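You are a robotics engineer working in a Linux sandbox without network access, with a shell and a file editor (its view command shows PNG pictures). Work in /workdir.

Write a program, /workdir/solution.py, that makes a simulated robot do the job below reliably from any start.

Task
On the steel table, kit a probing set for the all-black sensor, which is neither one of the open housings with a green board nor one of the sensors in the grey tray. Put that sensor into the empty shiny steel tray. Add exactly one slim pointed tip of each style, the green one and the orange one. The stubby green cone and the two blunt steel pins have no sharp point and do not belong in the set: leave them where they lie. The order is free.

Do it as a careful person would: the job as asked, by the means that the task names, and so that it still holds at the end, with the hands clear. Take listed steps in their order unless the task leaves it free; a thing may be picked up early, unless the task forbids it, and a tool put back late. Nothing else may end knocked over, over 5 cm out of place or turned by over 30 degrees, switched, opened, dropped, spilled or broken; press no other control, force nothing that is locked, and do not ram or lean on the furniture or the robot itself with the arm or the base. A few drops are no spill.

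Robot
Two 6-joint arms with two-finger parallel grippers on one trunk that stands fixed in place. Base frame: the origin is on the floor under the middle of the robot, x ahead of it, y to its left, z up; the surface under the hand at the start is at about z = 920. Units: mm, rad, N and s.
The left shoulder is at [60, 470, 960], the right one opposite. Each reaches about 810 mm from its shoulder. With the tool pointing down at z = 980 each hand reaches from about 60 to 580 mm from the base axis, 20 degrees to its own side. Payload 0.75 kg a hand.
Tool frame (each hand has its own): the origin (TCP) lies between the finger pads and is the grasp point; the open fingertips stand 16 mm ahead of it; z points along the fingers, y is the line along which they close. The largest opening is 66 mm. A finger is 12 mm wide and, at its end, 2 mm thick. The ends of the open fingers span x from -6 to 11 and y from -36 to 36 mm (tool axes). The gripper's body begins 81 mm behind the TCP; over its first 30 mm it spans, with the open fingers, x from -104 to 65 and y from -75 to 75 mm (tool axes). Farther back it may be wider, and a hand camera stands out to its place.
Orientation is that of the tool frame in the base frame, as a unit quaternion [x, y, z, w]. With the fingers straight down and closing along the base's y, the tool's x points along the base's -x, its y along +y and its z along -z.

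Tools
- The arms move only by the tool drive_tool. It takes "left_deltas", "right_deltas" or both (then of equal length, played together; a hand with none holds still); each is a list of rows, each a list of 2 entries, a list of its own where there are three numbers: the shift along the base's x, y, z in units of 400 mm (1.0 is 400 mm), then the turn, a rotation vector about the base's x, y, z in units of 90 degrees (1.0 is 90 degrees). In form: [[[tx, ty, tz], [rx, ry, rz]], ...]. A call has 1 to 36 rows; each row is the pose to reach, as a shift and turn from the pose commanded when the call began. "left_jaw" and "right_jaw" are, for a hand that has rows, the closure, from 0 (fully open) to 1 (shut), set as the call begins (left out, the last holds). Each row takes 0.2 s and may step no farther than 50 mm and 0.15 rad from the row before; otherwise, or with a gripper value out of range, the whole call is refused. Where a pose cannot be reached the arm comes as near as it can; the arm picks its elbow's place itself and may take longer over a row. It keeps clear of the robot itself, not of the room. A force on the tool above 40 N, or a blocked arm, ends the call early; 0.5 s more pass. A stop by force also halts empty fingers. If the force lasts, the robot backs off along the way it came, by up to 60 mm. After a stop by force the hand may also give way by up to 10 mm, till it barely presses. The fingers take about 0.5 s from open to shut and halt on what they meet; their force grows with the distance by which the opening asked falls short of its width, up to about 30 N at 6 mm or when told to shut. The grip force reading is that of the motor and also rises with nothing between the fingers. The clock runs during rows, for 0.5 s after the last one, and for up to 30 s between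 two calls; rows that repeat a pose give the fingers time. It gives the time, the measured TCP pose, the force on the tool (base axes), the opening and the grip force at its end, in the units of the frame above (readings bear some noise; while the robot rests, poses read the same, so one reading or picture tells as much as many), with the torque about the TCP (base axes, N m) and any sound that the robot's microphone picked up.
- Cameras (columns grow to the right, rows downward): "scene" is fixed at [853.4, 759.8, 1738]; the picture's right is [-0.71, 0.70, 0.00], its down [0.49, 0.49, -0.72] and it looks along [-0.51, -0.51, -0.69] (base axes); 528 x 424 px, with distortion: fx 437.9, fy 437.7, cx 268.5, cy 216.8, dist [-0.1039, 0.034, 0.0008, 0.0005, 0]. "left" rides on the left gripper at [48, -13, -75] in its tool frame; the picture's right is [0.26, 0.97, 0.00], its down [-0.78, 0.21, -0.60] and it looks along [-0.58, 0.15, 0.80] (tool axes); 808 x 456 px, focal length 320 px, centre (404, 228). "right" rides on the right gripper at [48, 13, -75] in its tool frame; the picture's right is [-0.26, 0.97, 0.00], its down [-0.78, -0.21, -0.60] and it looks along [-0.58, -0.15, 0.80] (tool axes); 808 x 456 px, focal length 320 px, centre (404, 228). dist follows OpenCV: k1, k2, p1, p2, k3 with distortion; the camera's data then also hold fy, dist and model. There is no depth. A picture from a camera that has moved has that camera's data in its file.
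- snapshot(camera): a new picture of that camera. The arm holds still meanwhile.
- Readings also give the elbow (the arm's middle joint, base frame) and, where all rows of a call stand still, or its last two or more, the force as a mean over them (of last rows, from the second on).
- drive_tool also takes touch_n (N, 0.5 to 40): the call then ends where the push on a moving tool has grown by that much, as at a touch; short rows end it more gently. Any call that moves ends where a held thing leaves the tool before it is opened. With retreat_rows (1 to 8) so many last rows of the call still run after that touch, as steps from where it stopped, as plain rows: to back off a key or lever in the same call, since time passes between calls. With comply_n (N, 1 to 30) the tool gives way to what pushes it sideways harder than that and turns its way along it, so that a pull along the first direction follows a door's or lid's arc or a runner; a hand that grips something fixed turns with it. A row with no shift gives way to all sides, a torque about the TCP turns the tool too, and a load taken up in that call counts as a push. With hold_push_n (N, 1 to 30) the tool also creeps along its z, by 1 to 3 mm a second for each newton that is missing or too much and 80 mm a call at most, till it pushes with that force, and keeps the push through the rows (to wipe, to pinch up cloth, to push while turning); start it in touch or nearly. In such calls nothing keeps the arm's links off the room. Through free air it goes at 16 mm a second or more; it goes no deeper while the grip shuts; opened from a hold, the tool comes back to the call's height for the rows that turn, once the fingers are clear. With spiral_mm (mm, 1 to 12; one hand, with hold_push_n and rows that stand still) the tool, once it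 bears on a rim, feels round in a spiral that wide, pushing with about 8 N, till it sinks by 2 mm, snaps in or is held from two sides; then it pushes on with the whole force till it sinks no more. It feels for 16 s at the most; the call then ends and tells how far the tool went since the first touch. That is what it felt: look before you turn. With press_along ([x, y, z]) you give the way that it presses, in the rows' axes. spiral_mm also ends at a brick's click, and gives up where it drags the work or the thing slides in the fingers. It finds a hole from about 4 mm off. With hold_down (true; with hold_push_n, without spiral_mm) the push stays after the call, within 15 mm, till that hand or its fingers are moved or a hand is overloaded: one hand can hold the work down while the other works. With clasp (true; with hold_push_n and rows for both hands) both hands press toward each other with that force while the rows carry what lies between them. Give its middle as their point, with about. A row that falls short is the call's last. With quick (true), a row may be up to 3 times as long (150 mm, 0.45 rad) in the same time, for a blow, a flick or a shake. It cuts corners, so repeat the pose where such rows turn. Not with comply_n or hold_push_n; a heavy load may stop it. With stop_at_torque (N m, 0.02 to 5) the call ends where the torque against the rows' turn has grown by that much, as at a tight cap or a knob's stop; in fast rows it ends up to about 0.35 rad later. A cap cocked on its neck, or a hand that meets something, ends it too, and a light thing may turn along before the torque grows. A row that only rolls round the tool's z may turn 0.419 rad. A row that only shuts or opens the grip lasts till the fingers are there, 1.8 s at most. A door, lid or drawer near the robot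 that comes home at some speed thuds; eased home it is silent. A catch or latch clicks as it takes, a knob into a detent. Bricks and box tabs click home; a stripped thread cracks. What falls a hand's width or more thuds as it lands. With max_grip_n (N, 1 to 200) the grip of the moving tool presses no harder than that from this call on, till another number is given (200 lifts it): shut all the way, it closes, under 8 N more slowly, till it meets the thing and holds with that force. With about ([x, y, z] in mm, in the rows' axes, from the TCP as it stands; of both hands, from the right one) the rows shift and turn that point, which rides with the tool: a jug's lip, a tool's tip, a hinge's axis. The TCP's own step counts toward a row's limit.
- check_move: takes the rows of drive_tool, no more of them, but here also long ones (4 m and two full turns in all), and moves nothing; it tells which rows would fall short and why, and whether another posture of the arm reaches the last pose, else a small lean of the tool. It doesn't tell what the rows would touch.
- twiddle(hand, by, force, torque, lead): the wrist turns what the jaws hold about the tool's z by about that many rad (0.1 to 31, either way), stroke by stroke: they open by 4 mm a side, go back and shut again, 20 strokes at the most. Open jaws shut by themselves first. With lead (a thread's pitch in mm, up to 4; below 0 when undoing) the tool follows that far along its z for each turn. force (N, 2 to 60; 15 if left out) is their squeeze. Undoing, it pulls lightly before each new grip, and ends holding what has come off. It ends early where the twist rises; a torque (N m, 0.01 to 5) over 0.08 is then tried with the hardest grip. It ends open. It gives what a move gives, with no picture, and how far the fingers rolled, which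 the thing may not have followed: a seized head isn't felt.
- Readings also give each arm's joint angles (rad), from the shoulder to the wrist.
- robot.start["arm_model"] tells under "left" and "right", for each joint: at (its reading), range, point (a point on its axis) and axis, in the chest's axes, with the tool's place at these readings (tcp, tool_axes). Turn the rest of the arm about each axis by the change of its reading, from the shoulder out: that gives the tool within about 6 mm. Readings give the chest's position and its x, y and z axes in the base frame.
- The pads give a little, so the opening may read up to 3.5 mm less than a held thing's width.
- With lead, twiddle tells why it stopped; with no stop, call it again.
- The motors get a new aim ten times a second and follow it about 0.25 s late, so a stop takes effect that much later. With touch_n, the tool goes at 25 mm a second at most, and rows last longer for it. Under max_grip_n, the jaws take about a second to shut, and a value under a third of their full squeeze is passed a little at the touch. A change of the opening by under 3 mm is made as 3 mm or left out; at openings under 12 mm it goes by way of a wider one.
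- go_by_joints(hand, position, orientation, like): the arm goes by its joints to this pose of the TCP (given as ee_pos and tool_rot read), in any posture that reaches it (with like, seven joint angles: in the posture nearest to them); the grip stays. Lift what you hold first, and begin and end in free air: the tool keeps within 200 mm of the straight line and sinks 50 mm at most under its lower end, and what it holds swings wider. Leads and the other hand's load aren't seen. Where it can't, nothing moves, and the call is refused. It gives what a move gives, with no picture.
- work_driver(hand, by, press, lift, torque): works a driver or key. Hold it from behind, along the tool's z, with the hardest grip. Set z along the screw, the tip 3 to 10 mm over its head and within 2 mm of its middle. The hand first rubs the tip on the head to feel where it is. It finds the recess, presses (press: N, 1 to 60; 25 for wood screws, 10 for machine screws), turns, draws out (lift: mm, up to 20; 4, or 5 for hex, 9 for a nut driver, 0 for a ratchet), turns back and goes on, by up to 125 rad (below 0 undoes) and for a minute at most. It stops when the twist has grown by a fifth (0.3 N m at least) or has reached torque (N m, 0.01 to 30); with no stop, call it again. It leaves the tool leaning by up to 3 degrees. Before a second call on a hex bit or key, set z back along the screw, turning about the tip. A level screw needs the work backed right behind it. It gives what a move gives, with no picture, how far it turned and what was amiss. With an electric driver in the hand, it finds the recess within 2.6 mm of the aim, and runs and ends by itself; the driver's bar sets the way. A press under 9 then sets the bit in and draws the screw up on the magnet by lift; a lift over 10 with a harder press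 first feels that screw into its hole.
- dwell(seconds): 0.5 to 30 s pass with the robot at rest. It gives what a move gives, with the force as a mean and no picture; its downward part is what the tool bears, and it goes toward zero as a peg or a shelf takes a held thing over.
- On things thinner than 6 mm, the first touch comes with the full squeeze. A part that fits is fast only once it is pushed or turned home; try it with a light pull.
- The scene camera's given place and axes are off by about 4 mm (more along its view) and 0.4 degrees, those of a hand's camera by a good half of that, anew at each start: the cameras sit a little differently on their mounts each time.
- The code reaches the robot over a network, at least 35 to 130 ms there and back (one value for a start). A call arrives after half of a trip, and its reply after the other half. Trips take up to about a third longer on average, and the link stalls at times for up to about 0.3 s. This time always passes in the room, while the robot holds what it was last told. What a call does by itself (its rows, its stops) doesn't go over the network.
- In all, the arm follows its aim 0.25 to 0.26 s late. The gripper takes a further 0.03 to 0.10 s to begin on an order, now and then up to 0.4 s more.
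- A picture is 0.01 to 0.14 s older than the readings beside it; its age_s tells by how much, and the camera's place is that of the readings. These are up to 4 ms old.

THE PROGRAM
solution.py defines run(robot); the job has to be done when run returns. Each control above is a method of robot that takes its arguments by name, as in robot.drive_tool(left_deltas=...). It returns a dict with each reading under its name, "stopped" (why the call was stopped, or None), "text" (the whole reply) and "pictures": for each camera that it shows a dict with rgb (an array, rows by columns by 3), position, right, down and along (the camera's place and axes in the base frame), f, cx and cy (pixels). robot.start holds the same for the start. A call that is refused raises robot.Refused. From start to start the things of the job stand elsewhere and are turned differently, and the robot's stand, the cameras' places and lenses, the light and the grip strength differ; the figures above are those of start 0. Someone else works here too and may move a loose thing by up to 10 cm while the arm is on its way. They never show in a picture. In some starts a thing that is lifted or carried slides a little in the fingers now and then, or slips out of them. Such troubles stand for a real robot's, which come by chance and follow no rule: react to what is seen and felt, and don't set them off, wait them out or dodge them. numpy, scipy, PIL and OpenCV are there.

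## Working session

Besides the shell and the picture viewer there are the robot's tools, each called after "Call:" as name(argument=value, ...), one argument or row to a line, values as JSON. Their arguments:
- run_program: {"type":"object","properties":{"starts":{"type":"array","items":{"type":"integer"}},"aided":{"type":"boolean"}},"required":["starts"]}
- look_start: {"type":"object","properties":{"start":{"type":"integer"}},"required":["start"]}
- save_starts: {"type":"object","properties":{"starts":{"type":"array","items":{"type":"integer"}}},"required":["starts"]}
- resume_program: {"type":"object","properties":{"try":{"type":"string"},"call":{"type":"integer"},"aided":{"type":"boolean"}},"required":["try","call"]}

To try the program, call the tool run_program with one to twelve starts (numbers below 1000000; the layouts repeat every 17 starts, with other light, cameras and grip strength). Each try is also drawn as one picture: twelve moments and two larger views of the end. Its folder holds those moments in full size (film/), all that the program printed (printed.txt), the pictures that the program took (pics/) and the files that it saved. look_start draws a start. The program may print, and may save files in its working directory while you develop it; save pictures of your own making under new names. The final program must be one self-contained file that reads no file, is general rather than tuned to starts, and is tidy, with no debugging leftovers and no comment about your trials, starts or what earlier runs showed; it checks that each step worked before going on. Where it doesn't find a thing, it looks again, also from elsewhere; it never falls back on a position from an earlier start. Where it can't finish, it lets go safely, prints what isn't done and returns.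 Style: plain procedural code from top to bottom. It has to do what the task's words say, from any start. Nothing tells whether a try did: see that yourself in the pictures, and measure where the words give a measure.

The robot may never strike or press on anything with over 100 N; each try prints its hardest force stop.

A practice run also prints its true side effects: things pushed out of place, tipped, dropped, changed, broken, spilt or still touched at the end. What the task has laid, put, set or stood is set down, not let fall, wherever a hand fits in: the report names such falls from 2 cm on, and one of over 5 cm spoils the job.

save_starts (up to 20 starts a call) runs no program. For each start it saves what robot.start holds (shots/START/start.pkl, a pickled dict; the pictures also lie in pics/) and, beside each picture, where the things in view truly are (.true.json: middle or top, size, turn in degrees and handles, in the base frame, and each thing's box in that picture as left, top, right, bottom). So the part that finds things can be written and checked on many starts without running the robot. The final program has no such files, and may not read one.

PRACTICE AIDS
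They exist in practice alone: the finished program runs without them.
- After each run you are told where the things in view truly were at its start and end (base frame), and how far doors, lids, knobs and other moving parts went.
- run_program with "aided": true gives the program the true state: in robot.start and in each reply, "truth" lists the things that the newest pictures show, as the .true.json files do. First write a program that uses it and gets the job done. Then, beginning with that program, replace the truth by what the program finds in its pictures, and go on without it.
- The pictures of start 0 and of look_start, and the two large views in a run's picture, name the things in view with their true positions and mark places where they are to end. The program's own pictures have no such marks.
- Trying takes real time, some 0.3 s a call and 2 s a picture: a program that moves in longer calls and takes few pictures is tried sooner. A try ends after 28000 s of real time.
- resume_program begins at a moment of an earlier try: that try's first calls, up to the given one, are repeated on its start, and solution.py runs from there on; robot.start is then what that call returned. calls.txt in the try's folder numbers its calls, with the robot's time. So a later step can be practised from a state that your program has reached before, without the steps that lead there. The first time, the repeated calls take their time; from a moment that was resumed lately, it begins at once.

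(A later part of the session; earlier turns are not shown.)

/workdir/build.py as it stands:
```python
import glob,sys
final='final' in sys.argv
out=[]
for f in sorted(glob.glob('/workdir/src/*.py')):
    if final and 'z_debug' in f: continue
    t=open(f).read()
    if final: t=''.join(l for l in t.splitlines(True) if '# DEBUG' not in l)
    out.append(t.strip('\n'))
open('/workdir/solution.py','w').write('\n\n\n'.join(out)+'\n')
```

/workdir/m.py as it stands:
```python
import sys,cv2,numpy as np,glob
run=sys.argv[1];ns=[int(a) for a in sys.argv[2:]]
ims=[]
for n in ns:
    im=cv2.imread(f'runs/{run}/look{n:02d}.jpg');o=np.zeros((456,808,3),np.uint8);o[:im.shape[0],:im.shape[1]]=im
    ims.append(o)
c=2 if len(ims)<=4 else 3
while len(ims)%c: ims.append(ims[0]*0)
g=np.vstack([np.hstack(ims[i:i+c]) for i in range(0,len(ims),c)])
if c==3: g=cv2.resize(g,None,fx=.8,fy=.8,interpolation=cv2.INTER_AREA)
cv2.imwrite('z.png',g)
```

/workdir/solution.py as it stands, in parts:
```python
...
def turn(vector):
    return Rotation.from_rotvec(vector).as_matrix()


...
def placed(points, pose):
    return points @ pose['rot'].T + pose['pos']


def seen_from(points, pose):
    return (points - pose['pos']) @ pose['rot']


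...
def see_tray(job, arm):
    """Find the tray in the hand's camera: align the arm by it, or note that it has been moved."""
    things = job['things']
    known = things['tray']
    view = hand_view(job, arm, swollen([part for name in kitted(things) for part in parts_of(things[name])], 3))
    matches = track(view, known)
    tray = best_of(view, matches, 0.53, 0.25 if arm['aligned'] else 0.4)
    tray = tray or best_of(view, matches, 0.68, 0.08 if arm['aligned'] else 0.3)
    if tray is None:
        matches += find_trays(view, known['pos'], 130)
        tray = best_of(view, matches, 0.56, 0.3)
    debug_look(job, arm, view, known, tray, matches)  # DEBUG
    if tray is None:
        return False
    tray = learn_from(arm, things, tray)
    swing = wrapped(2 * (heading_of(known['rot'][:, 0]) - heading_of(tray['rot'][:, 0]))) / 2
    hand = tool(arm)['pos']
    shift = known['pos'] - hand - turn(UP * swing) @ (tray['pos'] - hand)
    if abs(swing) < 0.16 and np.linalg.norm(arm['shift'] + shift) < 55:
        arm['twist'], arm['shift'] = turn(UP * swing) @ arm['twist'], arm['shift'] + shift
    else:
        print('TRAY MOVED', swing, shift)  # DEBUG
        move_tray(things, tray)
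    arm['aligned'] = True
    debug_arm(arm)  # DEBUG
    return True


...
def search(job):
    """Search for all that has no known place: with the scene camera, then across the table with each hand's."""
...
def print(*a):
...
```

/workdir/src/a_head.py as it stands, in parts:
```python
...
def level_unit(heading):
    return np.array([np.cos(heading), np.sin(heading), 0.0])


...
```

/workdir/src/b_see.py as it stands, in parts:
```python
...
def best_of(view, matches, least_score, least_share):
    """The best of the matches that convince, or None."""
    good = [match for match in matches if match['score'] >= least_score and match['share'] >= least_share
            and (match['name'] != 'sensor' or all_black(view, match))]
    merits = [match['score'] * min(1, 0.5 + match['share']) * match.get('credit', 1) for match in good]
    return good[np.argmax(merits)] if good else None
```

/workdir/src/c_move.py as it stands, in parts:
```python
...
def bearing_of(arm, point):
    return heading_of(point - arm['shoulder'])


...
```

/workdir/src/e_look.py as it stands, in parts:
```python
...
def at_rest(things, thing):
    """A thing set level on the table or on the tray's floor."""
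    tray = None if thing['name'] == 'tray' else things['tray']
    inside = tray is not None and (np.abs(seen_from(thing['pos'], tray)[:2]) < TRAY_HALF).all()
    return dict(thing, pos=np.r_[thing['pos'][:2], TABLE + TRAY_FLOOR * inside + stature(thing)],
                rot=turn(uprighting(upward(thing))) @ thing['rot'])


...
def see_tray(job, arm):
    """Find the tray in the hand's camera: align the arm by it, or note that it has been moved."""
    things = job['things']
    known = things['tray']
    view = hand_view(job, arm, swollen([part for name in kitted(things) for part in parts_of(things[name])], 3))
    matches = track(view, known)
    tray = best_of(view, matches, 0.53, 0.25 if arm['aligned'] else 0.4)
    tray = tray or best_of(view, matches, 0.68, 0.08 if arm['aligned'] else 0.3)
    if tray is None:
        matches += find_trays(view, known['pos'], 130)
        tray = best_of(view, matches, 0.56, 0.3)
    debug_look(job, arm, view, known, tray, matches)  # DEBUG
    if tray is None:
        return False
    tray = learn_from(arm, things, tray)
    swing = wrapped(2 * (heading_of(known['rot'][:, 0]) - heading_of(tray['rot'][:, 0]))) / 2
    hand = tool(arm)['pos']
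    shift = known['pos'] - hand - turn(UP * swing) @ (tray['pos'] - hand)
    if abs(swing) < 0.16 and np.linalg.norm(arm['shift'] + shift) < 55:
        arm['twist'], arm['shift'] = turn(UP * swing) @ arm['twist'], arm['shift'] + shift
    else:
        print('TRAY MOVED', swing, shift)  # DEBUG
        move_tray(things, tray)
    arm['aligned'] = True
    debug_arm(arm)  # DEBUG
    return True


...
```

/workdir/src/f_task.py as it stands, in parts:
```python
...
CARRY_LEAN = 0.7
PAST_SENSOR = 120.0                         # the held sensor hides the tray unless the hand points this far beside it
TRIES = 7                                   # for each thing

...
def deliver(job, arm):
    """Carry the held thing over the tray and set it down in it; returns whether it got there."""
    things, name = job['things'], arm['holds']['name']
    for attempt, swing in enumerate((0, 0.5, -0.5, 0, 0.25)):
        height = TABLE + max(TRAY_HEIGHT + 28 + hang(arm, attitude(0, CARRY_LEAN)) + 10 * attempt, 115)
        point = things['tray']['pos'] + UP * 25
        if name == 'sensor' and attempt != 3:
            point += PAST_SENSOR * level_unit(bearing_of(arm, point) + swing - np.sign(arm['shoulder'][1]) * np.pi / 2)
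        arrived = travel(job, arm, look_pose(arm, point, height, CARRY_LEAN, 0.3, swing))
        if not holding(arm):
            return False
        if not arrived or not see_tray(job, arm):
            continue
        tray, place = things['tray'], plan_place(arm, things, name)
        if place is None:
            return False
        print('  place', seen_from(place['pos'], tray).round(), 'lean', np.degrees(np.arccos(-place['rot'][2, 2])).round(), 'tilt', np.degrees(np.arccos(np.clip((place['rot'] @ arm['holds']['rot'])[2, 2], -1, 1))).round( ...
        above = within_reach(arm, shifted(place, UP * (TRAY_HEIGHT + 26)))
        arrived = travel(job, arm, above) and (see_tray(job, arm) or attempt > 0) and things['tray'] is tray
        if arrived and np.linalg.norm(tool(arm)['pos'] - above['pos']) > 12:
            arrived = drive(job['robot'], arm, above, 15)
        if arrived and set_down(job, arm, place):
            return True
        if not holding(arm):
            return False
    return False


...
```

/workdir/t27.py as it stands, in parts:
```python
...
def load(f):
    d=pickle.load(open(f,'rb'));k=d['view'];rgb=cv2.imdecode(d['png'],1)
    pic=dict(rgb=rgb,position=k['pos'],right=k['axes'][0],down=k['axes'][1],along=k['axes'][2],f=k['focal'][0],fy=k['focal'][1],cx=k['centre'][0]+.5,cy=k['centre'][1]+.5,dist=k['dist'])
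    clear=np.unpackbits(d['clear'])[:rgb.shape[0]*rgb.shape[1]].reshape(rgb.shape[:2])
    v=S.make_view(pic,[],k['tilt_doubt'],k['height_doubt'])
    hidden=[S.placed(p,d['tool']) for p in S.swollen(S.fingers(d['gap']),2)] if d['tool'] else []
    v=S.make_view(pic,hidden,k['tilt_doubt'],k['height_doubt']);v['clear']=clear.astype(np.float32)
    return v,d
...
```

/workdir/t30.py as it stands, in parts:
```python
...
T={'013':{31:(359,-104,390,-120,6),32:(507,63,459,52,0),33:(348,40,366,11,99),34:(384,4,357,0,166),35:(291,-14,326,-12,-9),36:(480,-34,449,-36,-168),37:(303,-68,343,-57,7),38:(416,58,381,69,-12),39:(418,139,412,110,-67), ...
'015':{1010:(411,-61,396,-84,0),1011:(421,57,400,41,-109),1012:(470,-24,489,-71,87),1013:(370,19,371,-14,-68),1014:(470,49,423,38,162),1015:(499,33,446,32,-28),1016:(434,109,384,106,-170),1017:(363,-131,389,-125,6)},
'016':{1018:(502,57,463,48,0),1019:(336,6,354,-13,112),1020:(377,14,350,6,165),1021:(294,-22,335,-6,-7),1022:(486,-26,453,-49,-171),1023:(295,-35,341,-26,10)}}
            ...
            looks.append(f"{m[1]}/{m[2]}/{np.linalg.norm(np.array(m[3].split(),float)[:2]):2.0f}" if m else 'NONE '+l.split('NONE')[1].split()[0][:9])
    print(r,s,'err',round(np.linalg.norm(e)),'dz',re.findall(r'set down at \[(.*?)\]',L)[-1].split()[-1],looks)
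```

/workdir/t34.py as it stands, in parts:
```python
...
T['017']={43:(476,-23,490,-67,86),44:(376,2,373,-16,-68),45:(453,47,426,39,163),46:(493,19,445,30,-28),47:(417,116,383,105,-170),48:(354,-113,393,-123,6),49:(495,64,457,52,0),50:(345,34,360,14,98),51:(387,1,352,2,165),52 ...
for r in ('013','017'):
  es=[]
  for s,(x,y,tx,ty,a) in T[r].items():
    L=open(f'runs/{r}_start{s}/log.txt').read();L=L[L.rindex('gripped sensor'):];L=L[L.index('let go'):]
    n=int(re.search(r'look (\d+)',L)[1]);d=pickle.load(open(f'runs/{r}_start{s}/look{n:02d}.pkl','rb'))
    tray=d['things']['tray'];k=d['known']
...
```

View /workdir/z.png

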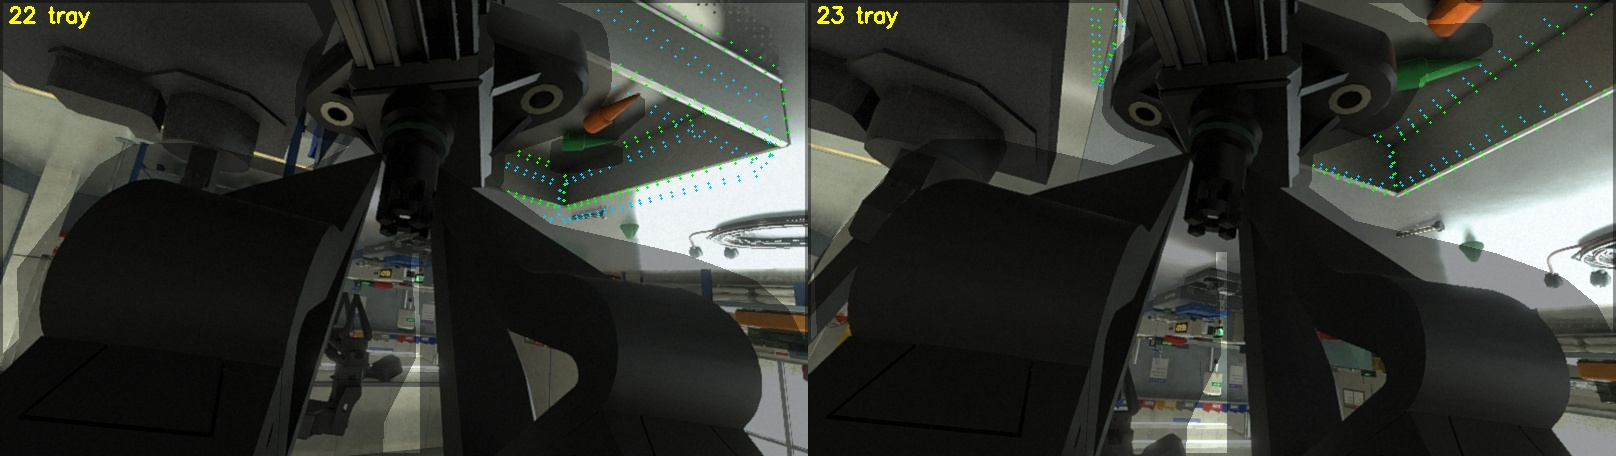

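```bash
cd /workdir && cat > t35.py <<'E'
import re,sys,numpy as np,glob,pickle
import solution as S
src=open('t34.py').read();exec(src.split("for r in ('013'")[0])
cal=lambda t:[(S.turn(np.radians(np.array(a.split(),float))),np.array(b.split(),float)) for a,b in re.findall(r'tray: \[.*\n\s+twist \[(.*?)\] shift \[(.*?)\]',t)]
for r in ('013','016','017'):
  es=[]
  for s,(x,y,tx,ty,a) in T[r].items():
    F=open(f'runs/{r}_start{s}/log.txt').read();L=F[F.rindex('gripped sensor'):];carry=L[:L.index('let go')];L=L[L.index('let go'):]
    if 'TRAY MOVED' in F: continue
    n=int(re.search(r'look (\d+)',L)[1]);d=pickle.load(open(f'runs/{r}_start{s}/look{n:02d}.pkl','rb'))
    tray=d['things']['tray'];k=d['known']
    rot=S.turn(S.UP*np.radians(a))
    if rot[:,0]@tray['rot'][:,0]<0: rot=S.turn(S.UP*np.pi)@rot
    q=S.placed(S.seen_from(np.array([x,y,924.]),dict(pos=np.array([tx,ty,920.]),rot=rot)),tray)
    hand=np.array(re.search(r'let go \S+ \[(.*?)\]',L)[1].split(),float)
    empty=cal(F[F.index('=== kit sensor'):])[0];cs=cal(carry);last=cs[-1]
    at=lambda c:hand-last[1]+c[1]+c[0]@last[0].T@(k['pos']-hand)
    e=[(q-at(c))[:2] for c in (last,empty,cs[0])];es.append(e)
    print(r,s,'last',e[0].round(),'empty',e[1].round(),'first',e[2].round(),'dz',(at(last)-at(empty))[2].round(),re.search(r'set down at \[(.*?)\]',carry)[1].split()[-1])
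  es=np.array(es);print('rms last/empty/first',np.sqrt((es**2).sum(2).mean(0)).round(1),'mean of two',np.sqrt((es[:,:2].mean(1)**2).sum(1).mean()).round(1),'bias',es.mean(0).round())
E
python t35.py
```

```text
013 31 last [5. 4.] empty [ 1. -1.] first [3. 4.] dz -4.0 7.
013 32 last [-2. -7.] empty [ 5. -1.] first [ 0. -5.] dz -10.0 1.7
013 33 last [4. 0.] empty [ 3. -1.] first [ 1. -2.] dz -13.0 -1.3
013 34 last [-4.  3.] empty [-5. -2.] first [-4.  1.] dz -11.0 1.4
013 35 last [-0.  7.] empty [7. 7.] first [3. 4.] dz -1.0 -0.3
013 36 last [-1.  8.] empty [-5. -3.] first [-0.  1.] dz 5.0 7.2
013 37 last [-5. -4.] empty [-5. -3.] first [-6. -2.] dz 2.0 4.9
013 38 last [ 4. -1.] empty [8. 4.] first [5. 7.] dz -6.0 -4.
013 39 last [-1. -9.] empty [-1. -1.] first [-2. -5.] dz -1.0 -1.2
013 40 last [-6.  2.] empty [-3. -6.] first [-3. -5.] dz 3.0 8.8
013 41 last [ 5. -2.] empty [ 6. 19.] first [ 1. -0.] dz -10.0 -2.2
013 42 last [-1. -3.] empty [-2. -2.] first [-2. -4.] dz 0.0 2.
rms last/empty/first [6.2 8.  5. ] mean of two 5.5 bias [[-0. -0.]
 [ 1.  1.]
 [-0. -0.]]
016 1018 last [ 1. -6.] empty [3. 1.] first [2. 1.] dz 4.0 3.4
016 1020 last [-2.  5.] empty [-4. -1.] first [-3.  5.] dz -3.0 1.2
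016 1021 last [-4.  2.] empty [2. 4.] first [-2.  4.] dz -16.0 -3.5
016 1022 last [-8. 31.] empty [-3. 14.] first [ 3. 14.] dz 9.0 17.1
016 1023 last [-3.  4.] empty [-9. -0.] first [-9. -0.] dz -2.0 5.9
rms last/empty/first [15.2  8.2  8.3] mean of two 11.1 bias [[-3.  7.]
 [-2.  4.]
 [-2.  5.]]
017 43 last [-3. -2.] empty [-3. -2.] first [6. 0.] dz -3.0 -1.5
017 44 last [ 1. -6.] empty [-6. -1.] first [-14.  -5.] dz -4.0 1.
017 45 last [-8. -6.] empty [2. 6.] first [0. 6.] dz -6.0 -6.1
017 46 last [-2. -7.] empty [-0.  0.] first [6. 0.] dz -5.0 -5.4
017 47 last [-3.  1.] empty [-1. -1.] first [-7. -3.] dz 1.0 1.2
017 48 last [-2. -9.] empty [3. 5.] first [-8. -5.] dz 9.0 4.5
017 49 last [-3. -2.] empty [2. 2.] first [6. 0.] dz -5.0 -3.8
017 50 last [ -3. -14.] empty [ 4. -1.] first [-17.  -6.] dz -5.0 2.
017 51 last [2. 2.] empty [-6.  1.] first [2. 4.] dz -5.0 4.9
017 52 last [2. 7.] empty [11. 17.] first [22.  1.] dz -11.0 2.9
017 53 last [1. 7.] empty [-4. -0.] first [-7. -4.] dz 6.0 6.5
017 54 last [-19.   6.] empty [-7. -1.] first [-21.  -3.] dz -2.0 0.8
rms last/empty/first [ 9.3  7.5 12.5] mean of two 6.5 bias [[-3. -2.]
 [-0.  2.]
 [-3. -1.]]
```

```bash
cd /workdir && mkdir -p old/v17 && cp src/*.py old/v17/ && python - <<'E'
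def sub(f,a,b):
    t=open(f).read();assert t.count(a)==1,(f,a,t.count(a));open(f,'w').write(t.replace(a,b))
sub('src/f_task.py',"""    for attempt, swing in enumerate((0, 0.5, -0.5, 0, 0.25)):
""","""    for attempt, (swing, aside) in enumerate(CARRY_LOOKS):
""")
sub('src/f_task.py',"""        if name == 'sensor' and attempt != 3:
            point += PAST_SENSOR * level_unit(bearing_of(arm, point) + swing - np.sign(arm['shoulder'][1]) * np.pi / 2)
""","""        point += aside * level_unit(bearing_of(arm, point) + swing - np.sign(arm['shoulder'][1]) * np.pi / 2)
""")
sub('src/f_task.py',"""PAST_SENSOR = 120.0                         # the held sensor hides the tray unless the hand points this far beside it
""","""CARRY_LOOKS = ((0, 0), (0, 0), (0.5, 0), (0, 120), (-0.5, 120))     # swing round the tray, and aim beside it
""")
sub('src/e_look.py',"""    tray = best_of(view, matches, 0.53, 0.25 if arm['aligned'] else 0.4)
    tray = tray or best_of(view, matches, 0.68, 0.08 if arm['aligned'] else 0.3)
""","""    tray = None
    for least in ((0.53, 0.2), (0.6, 0.12), (0.7, 0.07)) if arm['aligned'] else ((0.53, 0.4), (0.7, 0.3)):
        tray = tray or best_of(view, matches, *least)
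""")
E
python build.py; awk 'length>120 && !/DEBUG/ {print FILENAME": "FNR}' src/[a-f]*.py; python m.py 017_start45 6 7 8 9 10 11
```

```text
(no output)
```

View /workdir/z.png

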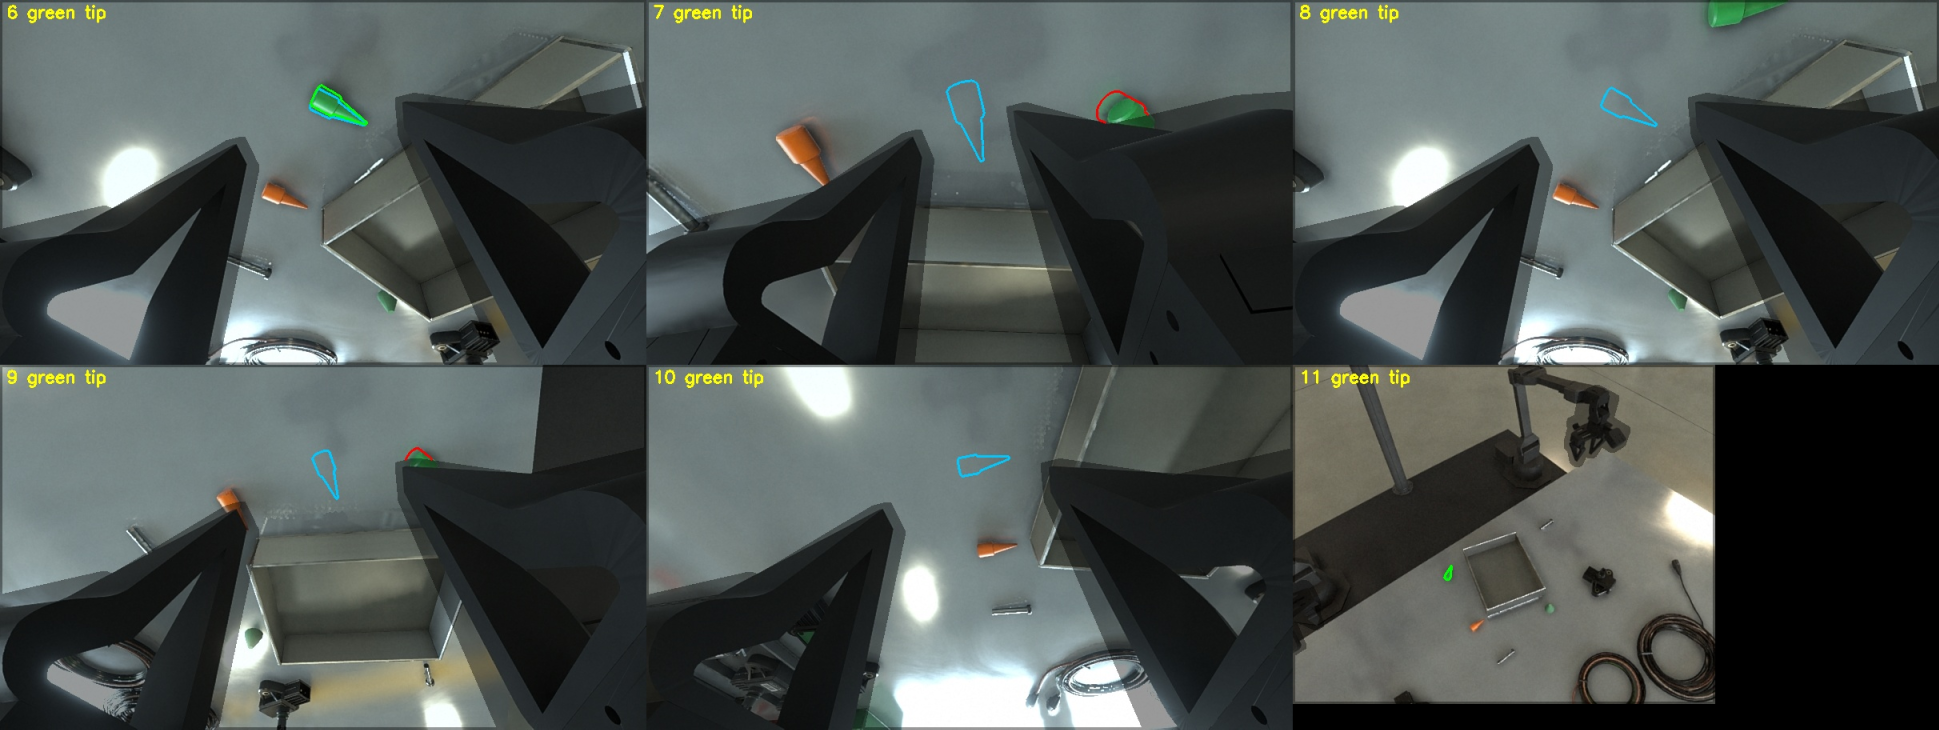

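```bash
cd /workdir && sed -i "s/^TEST, TUMBLE = .*/TEST, TUMBLE = 'drop orange', False/" src/z_debug.py && python build.py && grep -n "^TEST" solution.py
```

```text
1329:TEST, TUMBLE = 'drop orange', False
```

Call:
run_program(
  starts=[1019,1022,1023,1024],
)

```text
start 1019: the program ran to its end; ended at 145 s after 80 calls; force stops 0; side effects: none; picture: runs/018_start1019/film.png
truly, at the start (base frame, mm): pressure sensor middle [645.0, 291.0, 957.0], turned -123.0 degrees; steel tray middle [366.0, 11.0, 945.0], turned 99.0 degrees; dosing nozzle middle [510.0, -167.0, 927.0], turned 0.0 degrees; dosing nozzle middle [410.0, -167.0, 927.0], turned 0.0 degrees; tumbling cone middle [531.0, -63.0, 932.0], turned -122.0 degrees; eight millimetre gauge pin middle [631.0, -163.0, 925.0], turned 0.0 degrees; nine millimetre gauge pin middle [371.0, 227.0, 926.0], turned 0.0 degrees
truly, at the end (base frame, mm): pressure sensor middle [353.0, 42.0, 961.0], turned -170.0 degrees; steel tray middle [366.0, 11.0, 945.0], turned 99.0 degrees; dosing nozzle middle [428.0, -33.0, 931.0], turned 52.0 degrees; dosing nozzle middle [355.0, -33.0, 931.0], turned -60.0 degrees; tumbling cone middle [531.0, -63.0, 932.0], turned -122.0 degrees; eight millimetre gauge pin middle [631.0, -163.0, 925.0], turned 0.0 degrees; nine millimetre gauge pin middle [371.0, 227.0, 926.0], turned 0.0 degrees; staked housing middle [590.0, -435.0, 937.0], turned -95.0 degrees; returned sensor middle [590.0, -610.0, 961.0], turned 1.0 degrees; returned sensor middle [710.0, -610.0, 961.0], turned 2.0 degrees; staked housing middle [730.0, -465.0, 937.0], turned -94.0 degrees; incoming tray middle [710.0, -610.0, 930.0], turned 0.0 degrees
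TEST drop orange tip offset -37 [440. -59. 920.]
END [1, 2, 1] looks 27 clock 145.4 force 31 cpu 9 [[-44.0, 22.0], [-65.0, -64.0], [30.0, 4.0]]

start 1022: the program ran to its end; ended at 198 s after 111 calls; force stops 0; side effects: none; picture: runs/018_start1022/film.png
truly, at the start (base frame, mm): pressure sensor middle [663.0, 250.0, 957.0], turned -40.0 degrees; steel tray middle [452.0, -33.0, 945.0], turned -169.0 degrees; dosing nozzle middle [510.0, -217.0, 927.0], turned 0.0 degrees; dosing nozzle middle [410.0, -217.0, 927.0], turned 0.0 degrees; tumbling cone middle [661.0, -81.0, 932.0], turned -144.0 degrees; eight millimetre gauge pin middle [631.0, -213.0, 925.0], turned 0.0 degrees; nine millimetre gauge pin middle [371.0, 177.0, 926.0], turned 0.0 degrees
truly, at the end (base frame, mm): pressure sensor middle [456.0, -31.0, 961.0], turned -69.0 degrees; steel tray middle [448.0, -34.0, 945.0], turned -169.0 degrees; dosing nozzle middle [374.0, -7.0, 931.0], turned 31.0 degrees; dosing nozzle middle [407.0, -61.0, 931.0], turned 4.0 degrees; tumbling cone middle [661.0, -81.0, 932.0], turned -144.0 degrees; eight millimetre gauge pin middle [631.0, -213.0, 925.0], turned 0.0 degrees; nine millimetre gauge pin middle [371.0, 177.0, 926.0], turned 0.0 degrees; staked housing middle [590.0, -485.0, 937.0], turned -95.0 degrees; returned sensor middle [590.0, -660.0, 961.0], turned 1.0 degrees
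TEST drop orange tip offset -60 [458. -73. 920.]
END [1, 2, 1] looks 37 clock 197.7 force 30 cpu 12 [[-47.0, -32.0], [-67.0, 26.0], [5.0, -1.0]]

start 1023: the program ran to its end; ended at 198 s after 111 calls; force stops 0; side effects: none; picture: runs/018_start1023/film.png
truly, at the start (base frame, mm): pressure sensor middle [605.0, 283.0, 957.0], turned -83.0 degrees; steel tray middle [345.0, -55.0, 945.0], turned 8.0 degrees; dosing nozzle middle [510.0, -217.0, 927.0], turned 0.0 degrees; dosing nozzle middle [410.0, -217.0, 927.0], turned 0.0 degrees; tumbling cone middle [732.0, -205.0, 932.0], turned -177.0 degrees; eight millimetre gauge pin middle [631.0, -213.0, 925.0], turned 0.0 degrees; nine millimetre gauge pin middle [371.0, 177.0, 926.0], turned 0.0 degrees
truly, at the end (base frame, mm): pressure sensor middle [308.0, -77.0, 961.0], turned -128.0 degrees; steel tray middle [344.0, -56.0, 945.0], turned 8.0 degrees; dosing nozzle middle [388.0, -16.0, 931.0], turned 168.0 degrees; dosing nozzle middle [428.0, -50.0, 931.0], turned -33.0 degrees; tumbling cone middle [732.0, -205.0, 932.0], turned -177.0 degrees; eight millimetre gauge pin middle [631.0, -213.0, 925.0], turned 0.0 degrees; staked housing middle [590.0, -485.0, 937.0], turned -95.0 degrees; returned sensor middle [590.0, -660.0, 961.0], turned 1.0 degrees; staked housing middle [730.0, -515.0, 937.0], turned -94.0 degrees
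TEST drop orange tip offset -63 [357. -76. 920.]
END [1, 2, 1] looks 34 clock 198.2 force 31 cpu 14 [[77.0, -10.0], [44.0, 26.0], [-37.0, -8.0]]

start 1024: the program ran to its end; ended at 185 s after 103 calls; force stops 0; side effects: none; picture: runs/018_start1024/film.png
truly, at the start (base frame, mm): pressure sensor middle [688.0, 233.0, 957.0], turned 151.0 degrees; steel tray middle [383.0, 69.0, 945.0], turned -12.0 degrees; dosing nozzle middle [560.0, -167.0, 927.0], turned 0.0 degrees; dosing nozzle middle [460.0, -167.0, 927.0], turned 0.0 degrees; tumbling cone middle [684.0, 50.0, 932.0], turned -82.0 degrees; eight millimetre gauge pin middle [681.0, -163.0, 925.0], turned 0.0 degrees; nine millimetre gauge pin middle [421.0, 227.0, 926.0], turned 0.0 degrees
truly, at the end (base frame, mm): pressure sensor middle [422.0, 80.0, 961.0], turned 122.0 degrees; steel tray middle [379.0, 78.0, 945.0], turned -12.0 degrees; dosing nozzle middle [348.0, 112.0, 931.0], turned -175.0 degrees; dosing nozzle middle [322.0, 52.0, 931.0], turned -15.0 degrees; tumbling cone middle [684.0, 50.0, 932.0], turned -82.0 degrees; eight millimetre gauge pin middle [681.0, -163.0, 925.0], turned 0.0 degrees; nine millimetre gauge pin middle [421.0, 227.0, 926.0], turned 0.0 degrees; staked housing middle [640.0, -435.0, 937.0], turned -95.0 degrees; returned sensor middle [640.0, -610.0, 961.0], turned 1.0 degrees
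TEST drop orange tip offset -57 [445.  11. 920.]
END [1, 2, 1] looks 34 clock 184.5 force 36 cpu 10 [[52.0, 54.0], [41.0, -38.0], [-41.0, -11.0]]
```

```bash
cd /workdir && sed -i "s/^TEST, TUMBLE = .*/TEST, TUMBLE = '', False/" src/z_debug.py && mkdir -p old/v18 && cp src/*.py old/v18/ && python build.py final && wc -l solution.py && grep -n -i "debug\|DBG\|open(\|truth\|print(\|TEST" solution.py; awk 'length>120' solution.py | wc -l; python -m pyflakes solution.py 2>&1 | head; python - <<'E'
import ast,re,builtins
t=open('/workdir/solution.py').read();m=ast.parse(t)
top=set()
for n in m.body:
    if isinstance(n,ast.FunctionDef): top.add(n.name)
    elif isinstance(n,ast.Assign): top|={x.id for x in ast.walk(n) if isinstance(x,ast.Name) and isinstance(x.ctx,ast.Store)}
print('unused',[n for n in top if len(re.findall(r'\b'+n+r'\b',t))<2])
for f in [n for n in m.body if isinstance(n,ast.FunctionDef)]:
    st={x.id for x in ast.walk(f) if isinstance(x,ast.Name) and isinstance(x.ctx,ast.Store)}|{a.arg for x in ast.walk(f) if isinstance(x,ast.arguments) for a in x.args+([x.kwarg] if x.kwarg else [])}|{x.name for x in ast.walk(f) if isinstance(x,(ast.FunctionDef,ast.ExceptHandler)) and x is not f}
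    ld={x.id for x in ast.walk(f) if isinstance(x,ast.Name) and isinstance(x.ctx,ast.Load)}
    if st-ld-{'_'}: print(f.name,'unused',st-ld-{'_'})
    und=ld-st-top-set(dir(builtins))-{'np','cv2','Rotation','ConvexHull'}
    if und: print(f.name,'undefined',und)
E
sed -n '/picking and placing/,$p' solution.py
```

```text
1280 solution.py
1280:    print('Not seen in the tray: ' + ', '.join(missing) if missing else 'The sensor and both tips lie in the tray.')
0
python3.13: No module named pyflakes
unused []
# ---------------------------------------------------------------- picking and placing

CARRY_LEAN = 0.7
CARRY_LOOKS = ((0, 0), (0, 0), (0.5, 0), (0, 120), (-0.5, 120))     # swing round the tray, and aim beside it
TRIES = 7                                   # for each thing


def holding(arm):
    return arm['holds'] is not None and arm['gap'] > 3


def follow(grasp, before, now, slack):
    """The grasp, shifted with its thing; None if the thing is not about where it was."""
    if np.linalg.norm(now['pos'] - before['pos']) < slack and angle_between(before['rot'], now['rot']) < 0.25:
        return carried(grasp, before, now)
    return None


def centre_on(job, arm, name, grasp, blind):
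    """Bring the open fingers round a thing and correct by its picture there; returns whether they are well placed.

    They stop short of the table first. With `blind` they do without a picture that fails to show the thing.
    """
    robot, things = job['robot'], job['things']
    low = placed(grasp['grip']['point'], things[name])[2] < TABLE + 20
    for slack in (0, 1.5, 3):
        thing = things[name]
        if not drive(robot, arm, shifted(grasp, UP * 7 * low), 15, touching=True):
            return False
        finer = follow(grasp, thing, things[name], 9) if see_thing(job, arm, name, 15) else None
        if finer is None:
            things[name] = thing
            if not blind:
                return False
        grasp = finer or grasp
        off = seen_from(grasp['pos'] + UP * 7 * low, tool(arm))
        if (np.abs(off) < np.add([4, 8, 6] if low else [2.5, 7, 4], slack)).all():
            return not low or drive(robot, arm, grasp, 10, touching=True)
    return False


def close_in(job, arm, name):
    """Approach a thing in steps, looking before each; returns the grip once the open fingers are round it."""
    robot, things = job['robot'], job['things']
    grasp, blind = None, False
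    for _ in range(5):
        thing, grasp = things[name], grasp or plan_grasp(arm, things, name)
        if grasp is None:
            return None
        start, hand = shifted(grasp, 5 * UP - grasp['rot'] @ grasp['grip']['stand_off']), tool(arm)
        near = np.linalg.norm(grasp['pos'] - hand['pos']) < 25 and angle_between(hand['rot'], start['rot']) < 0.3
        if not (drive(robot, arm, start, 20) if near else travel(job, arm, start)):
            return None
        set_fingers(robot, arm, grasp['grip']['width'] + SPREAD)
        if see_thing(job, arm, name):
            grasp = follow(grasp, thing, things[name], 18)
        elif confirm(job, arm, name):
            grasp = None
        else:
            return None
        if grasp is not None:
            thing = things[name]
            if centre_on(job, arm, name, grasp, blind):
                return grasp['grip']
            grasp, blind = follow(grasp, thing, things[name], 18), True
    return None


def pick(job, arm, name):
    """Pinch a thing; returns whether the fingers have closed on it."""
    robot, grip = job['robot'], close_in(job, arm, name)
    if grip is None:
        return False
    set_fingers(robot, arm, 0)
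    thing, pose = job['things'][name], tool(arm)
    if not -6 < arm['gap'] - grip['width'] < 6:
        set_fingers(robot, arm, grip['width'] + SPREAD)
        return False
    thing = shifted(thing, -pose['rot'][:, 1] * seen_from(placed(grip['point'], thing), pose)[1])
    held = dict(thing, pos=seen_from(thing['pos'], pose), rot=pose['rot'].T @ thing['rot'])
    arm.update(holds=held, grip=grip, source=pose)
    job['things'][name] = None
    return True


def set_down(job, arm, pose):
    """Lower the held thing till what is under it bears the arm; returns whether that was near the pose."""
    for deeper in (3, 7, 12, 17, 23):
        goal = shifted(pose, -UP * deeper)
        if not drive(job['robot'], arm, goal, 12, touching=True) or tool(arm)['pos'][2] - goal['pos'][2] > 4:
            break
    return tool(arm)['pos'][2] - pose['pos'][2] < 13


def deliver(job, arm):
    """Carry the held thing over the tray and set it down in it; returns whether it got there."""
    things, name = job['things'], arm['holds']['name']
    for attempt, (swing, aside) in enumerate(CARRY_LOOKS):
        height = TABLE + max(TRAY_HEIGHT + 28 + hang(arm, attitude(0, CARRY_LEAN)) + 10 * attempt, 115)
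        point = things['tray']['pos'] + UP * 25
        point += aside * level_unit(bearing_of(arm, point) + swing - np.sign(arm['shoulder'][1]) * np.pi / 2)
        arrived = travel(job, arm, look_pose(arm, point, height, CARRY_LEAN, 0.3, swing))
        if not holding(arm):
            return False
        if not arrived or not see_tray(job, arm):
            continue
        tray, place = things['tray'], plan_place(arm, things, name)
        if place is None:
            return False
        above = within_reach(arm, shifted(place, UP * (TRAY_HEIGHT + 26)))
        arrived = travel(job, arm, above) and (see_tray(job, arm) or attempt > 0) and things['tray'] is tray
        if arrived and np.linalg.norm(tool(arm)['pos'] - above['pos']) > 12:
            arrived = drive(job['robot'], arm, above, 15)
        if arrived and set_down(job, arm, place):
            return True
        if not holding(arm):
            return False
    return False


def put_back(job, arm):
    """Set the held thing down where it was picked up."""
    for _ in range(3):
        travel(job, arm, shifted(arm['source'], UP * 30))
        if not holding(arm) or set_down(job, arm, arm['source']):
            break


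def let_go(job, arm):
    """Note where the thing should now lie, open the fingers a little and lift the hand off."""
    robot, things, held, pose = job['robot'], job['things'], arm['holds'], tool(arm)
    things[held['name']] = at_rest(things, dict(held, pos=placed(held['pos'], pose), rot=pose['rot'] @ held['rot']))
    set_fingers(robot, arm, arm['grip']['width'] + RELEASE)
    arm['holds'] = None
    rise(robot, arm, max(pose['pos'][2] + 45, TABLE + 95))


def confirm(job, arm, name):
    """Look for the tray or a thing where it is thought to be; forget that place if it is not there."""
    if look_for(job, arm, name):
        return True
    job['misled'][name].append(job['things'][name]['pos'])
    job['things'][name] = None
    return False


def nearest_arm(job, name):
    """The arm that is nearer to a thing, with the other one parked."""
    pos = job['things'][name]['pos']
    arm, other = sorted(job['arms'].values(), key=lambda arm: np.linalg.norm(pos - arm['shoulder']))
    park(job['robot'], other)
    return arm


def undone(job):
    """What is not in the tray, or has fallen or toppled into it and is still to be set down."""
    return [name for name in KIT if name not in kitted(job['things']) or name in job['fallen']]


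def hemmed_in(arm, things, name):
    """Whether a tip lies in the tray with too little room for the fingers to take it up again."""
    if name == 'sensor' or name not in kitted(things):
        return False
    grasp = plan_grasp(arm, things, name)
    return grasp is None or grasp['cost'] > 6


def kit(job, name):
    """One attempt at getting a thing into the tray."""
    arm = nearest_arm(job, name)
    if not (arm['aligned'] or confirm(job, arm, 'tray')) or not confirm(job, arm, name):
        return
    if hemmed_in(arm, job['things'], name):
        job['fallen'].discard(name)
    if name not in undone(job) or not pick(job, arm, name):
        return
    if not deliver(job, arm):
        arm['aligned'] = False
        if holding(arm):
            put_back(job, arm)
    if holding(arm) and 'up' not in arm['holds']:
        job['fallen'].discard(name)
    else:
        job['fallen'].add(name)
        job['slipped'].add(name)
    let_go(job, arm)
    confirm(job, arm, name)


def kit_all(job):
    """Kit the things in turn; one that gives trouble waits for the others before its last tries."""
    things, tries = job['things'], job['tries']
    while any(tries[name] < TRIES for name in undone(job)):
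        name = min(undone(job), key=lambda name: (tries[name] >= TRIES, tries[name] >= 3))
        tries[name] += 1
        if things['tray'] is None or things[name] is None:
            search(job)
        if things['tray'] is not None and things[name] is not None:
            kit(job, name)


def run(robot):
    things = dict.fromkeys(('tray',) + KIT)
    arms = {hand: make_arm(robot.start, hand) for hand in ('left', 'right')}
    job = dict(robot=robot, arms=arms, things=things, misled={name: [] for name in things},
               tries=dict.fromkeys(KIT, 0), fallen=set(), slipped=set())
    find_missing(job, scene_view(job, robot.start['pictures']['scene']), MIDDLE, 520)
    kit_all(job)
    for name in kitted(things)[::-1]:
        confirm(job, nearest_arm(job, name), name)
    kit_all(job)
    for arm in arms.values():
        park(robot, arm)
    missing = [name for name in KIT if name not in kitted(things)]
    print('Not seen in the tray: ' + ', '.join(missing) if missing else 'The sensor and both tips lie in the tray.')
```

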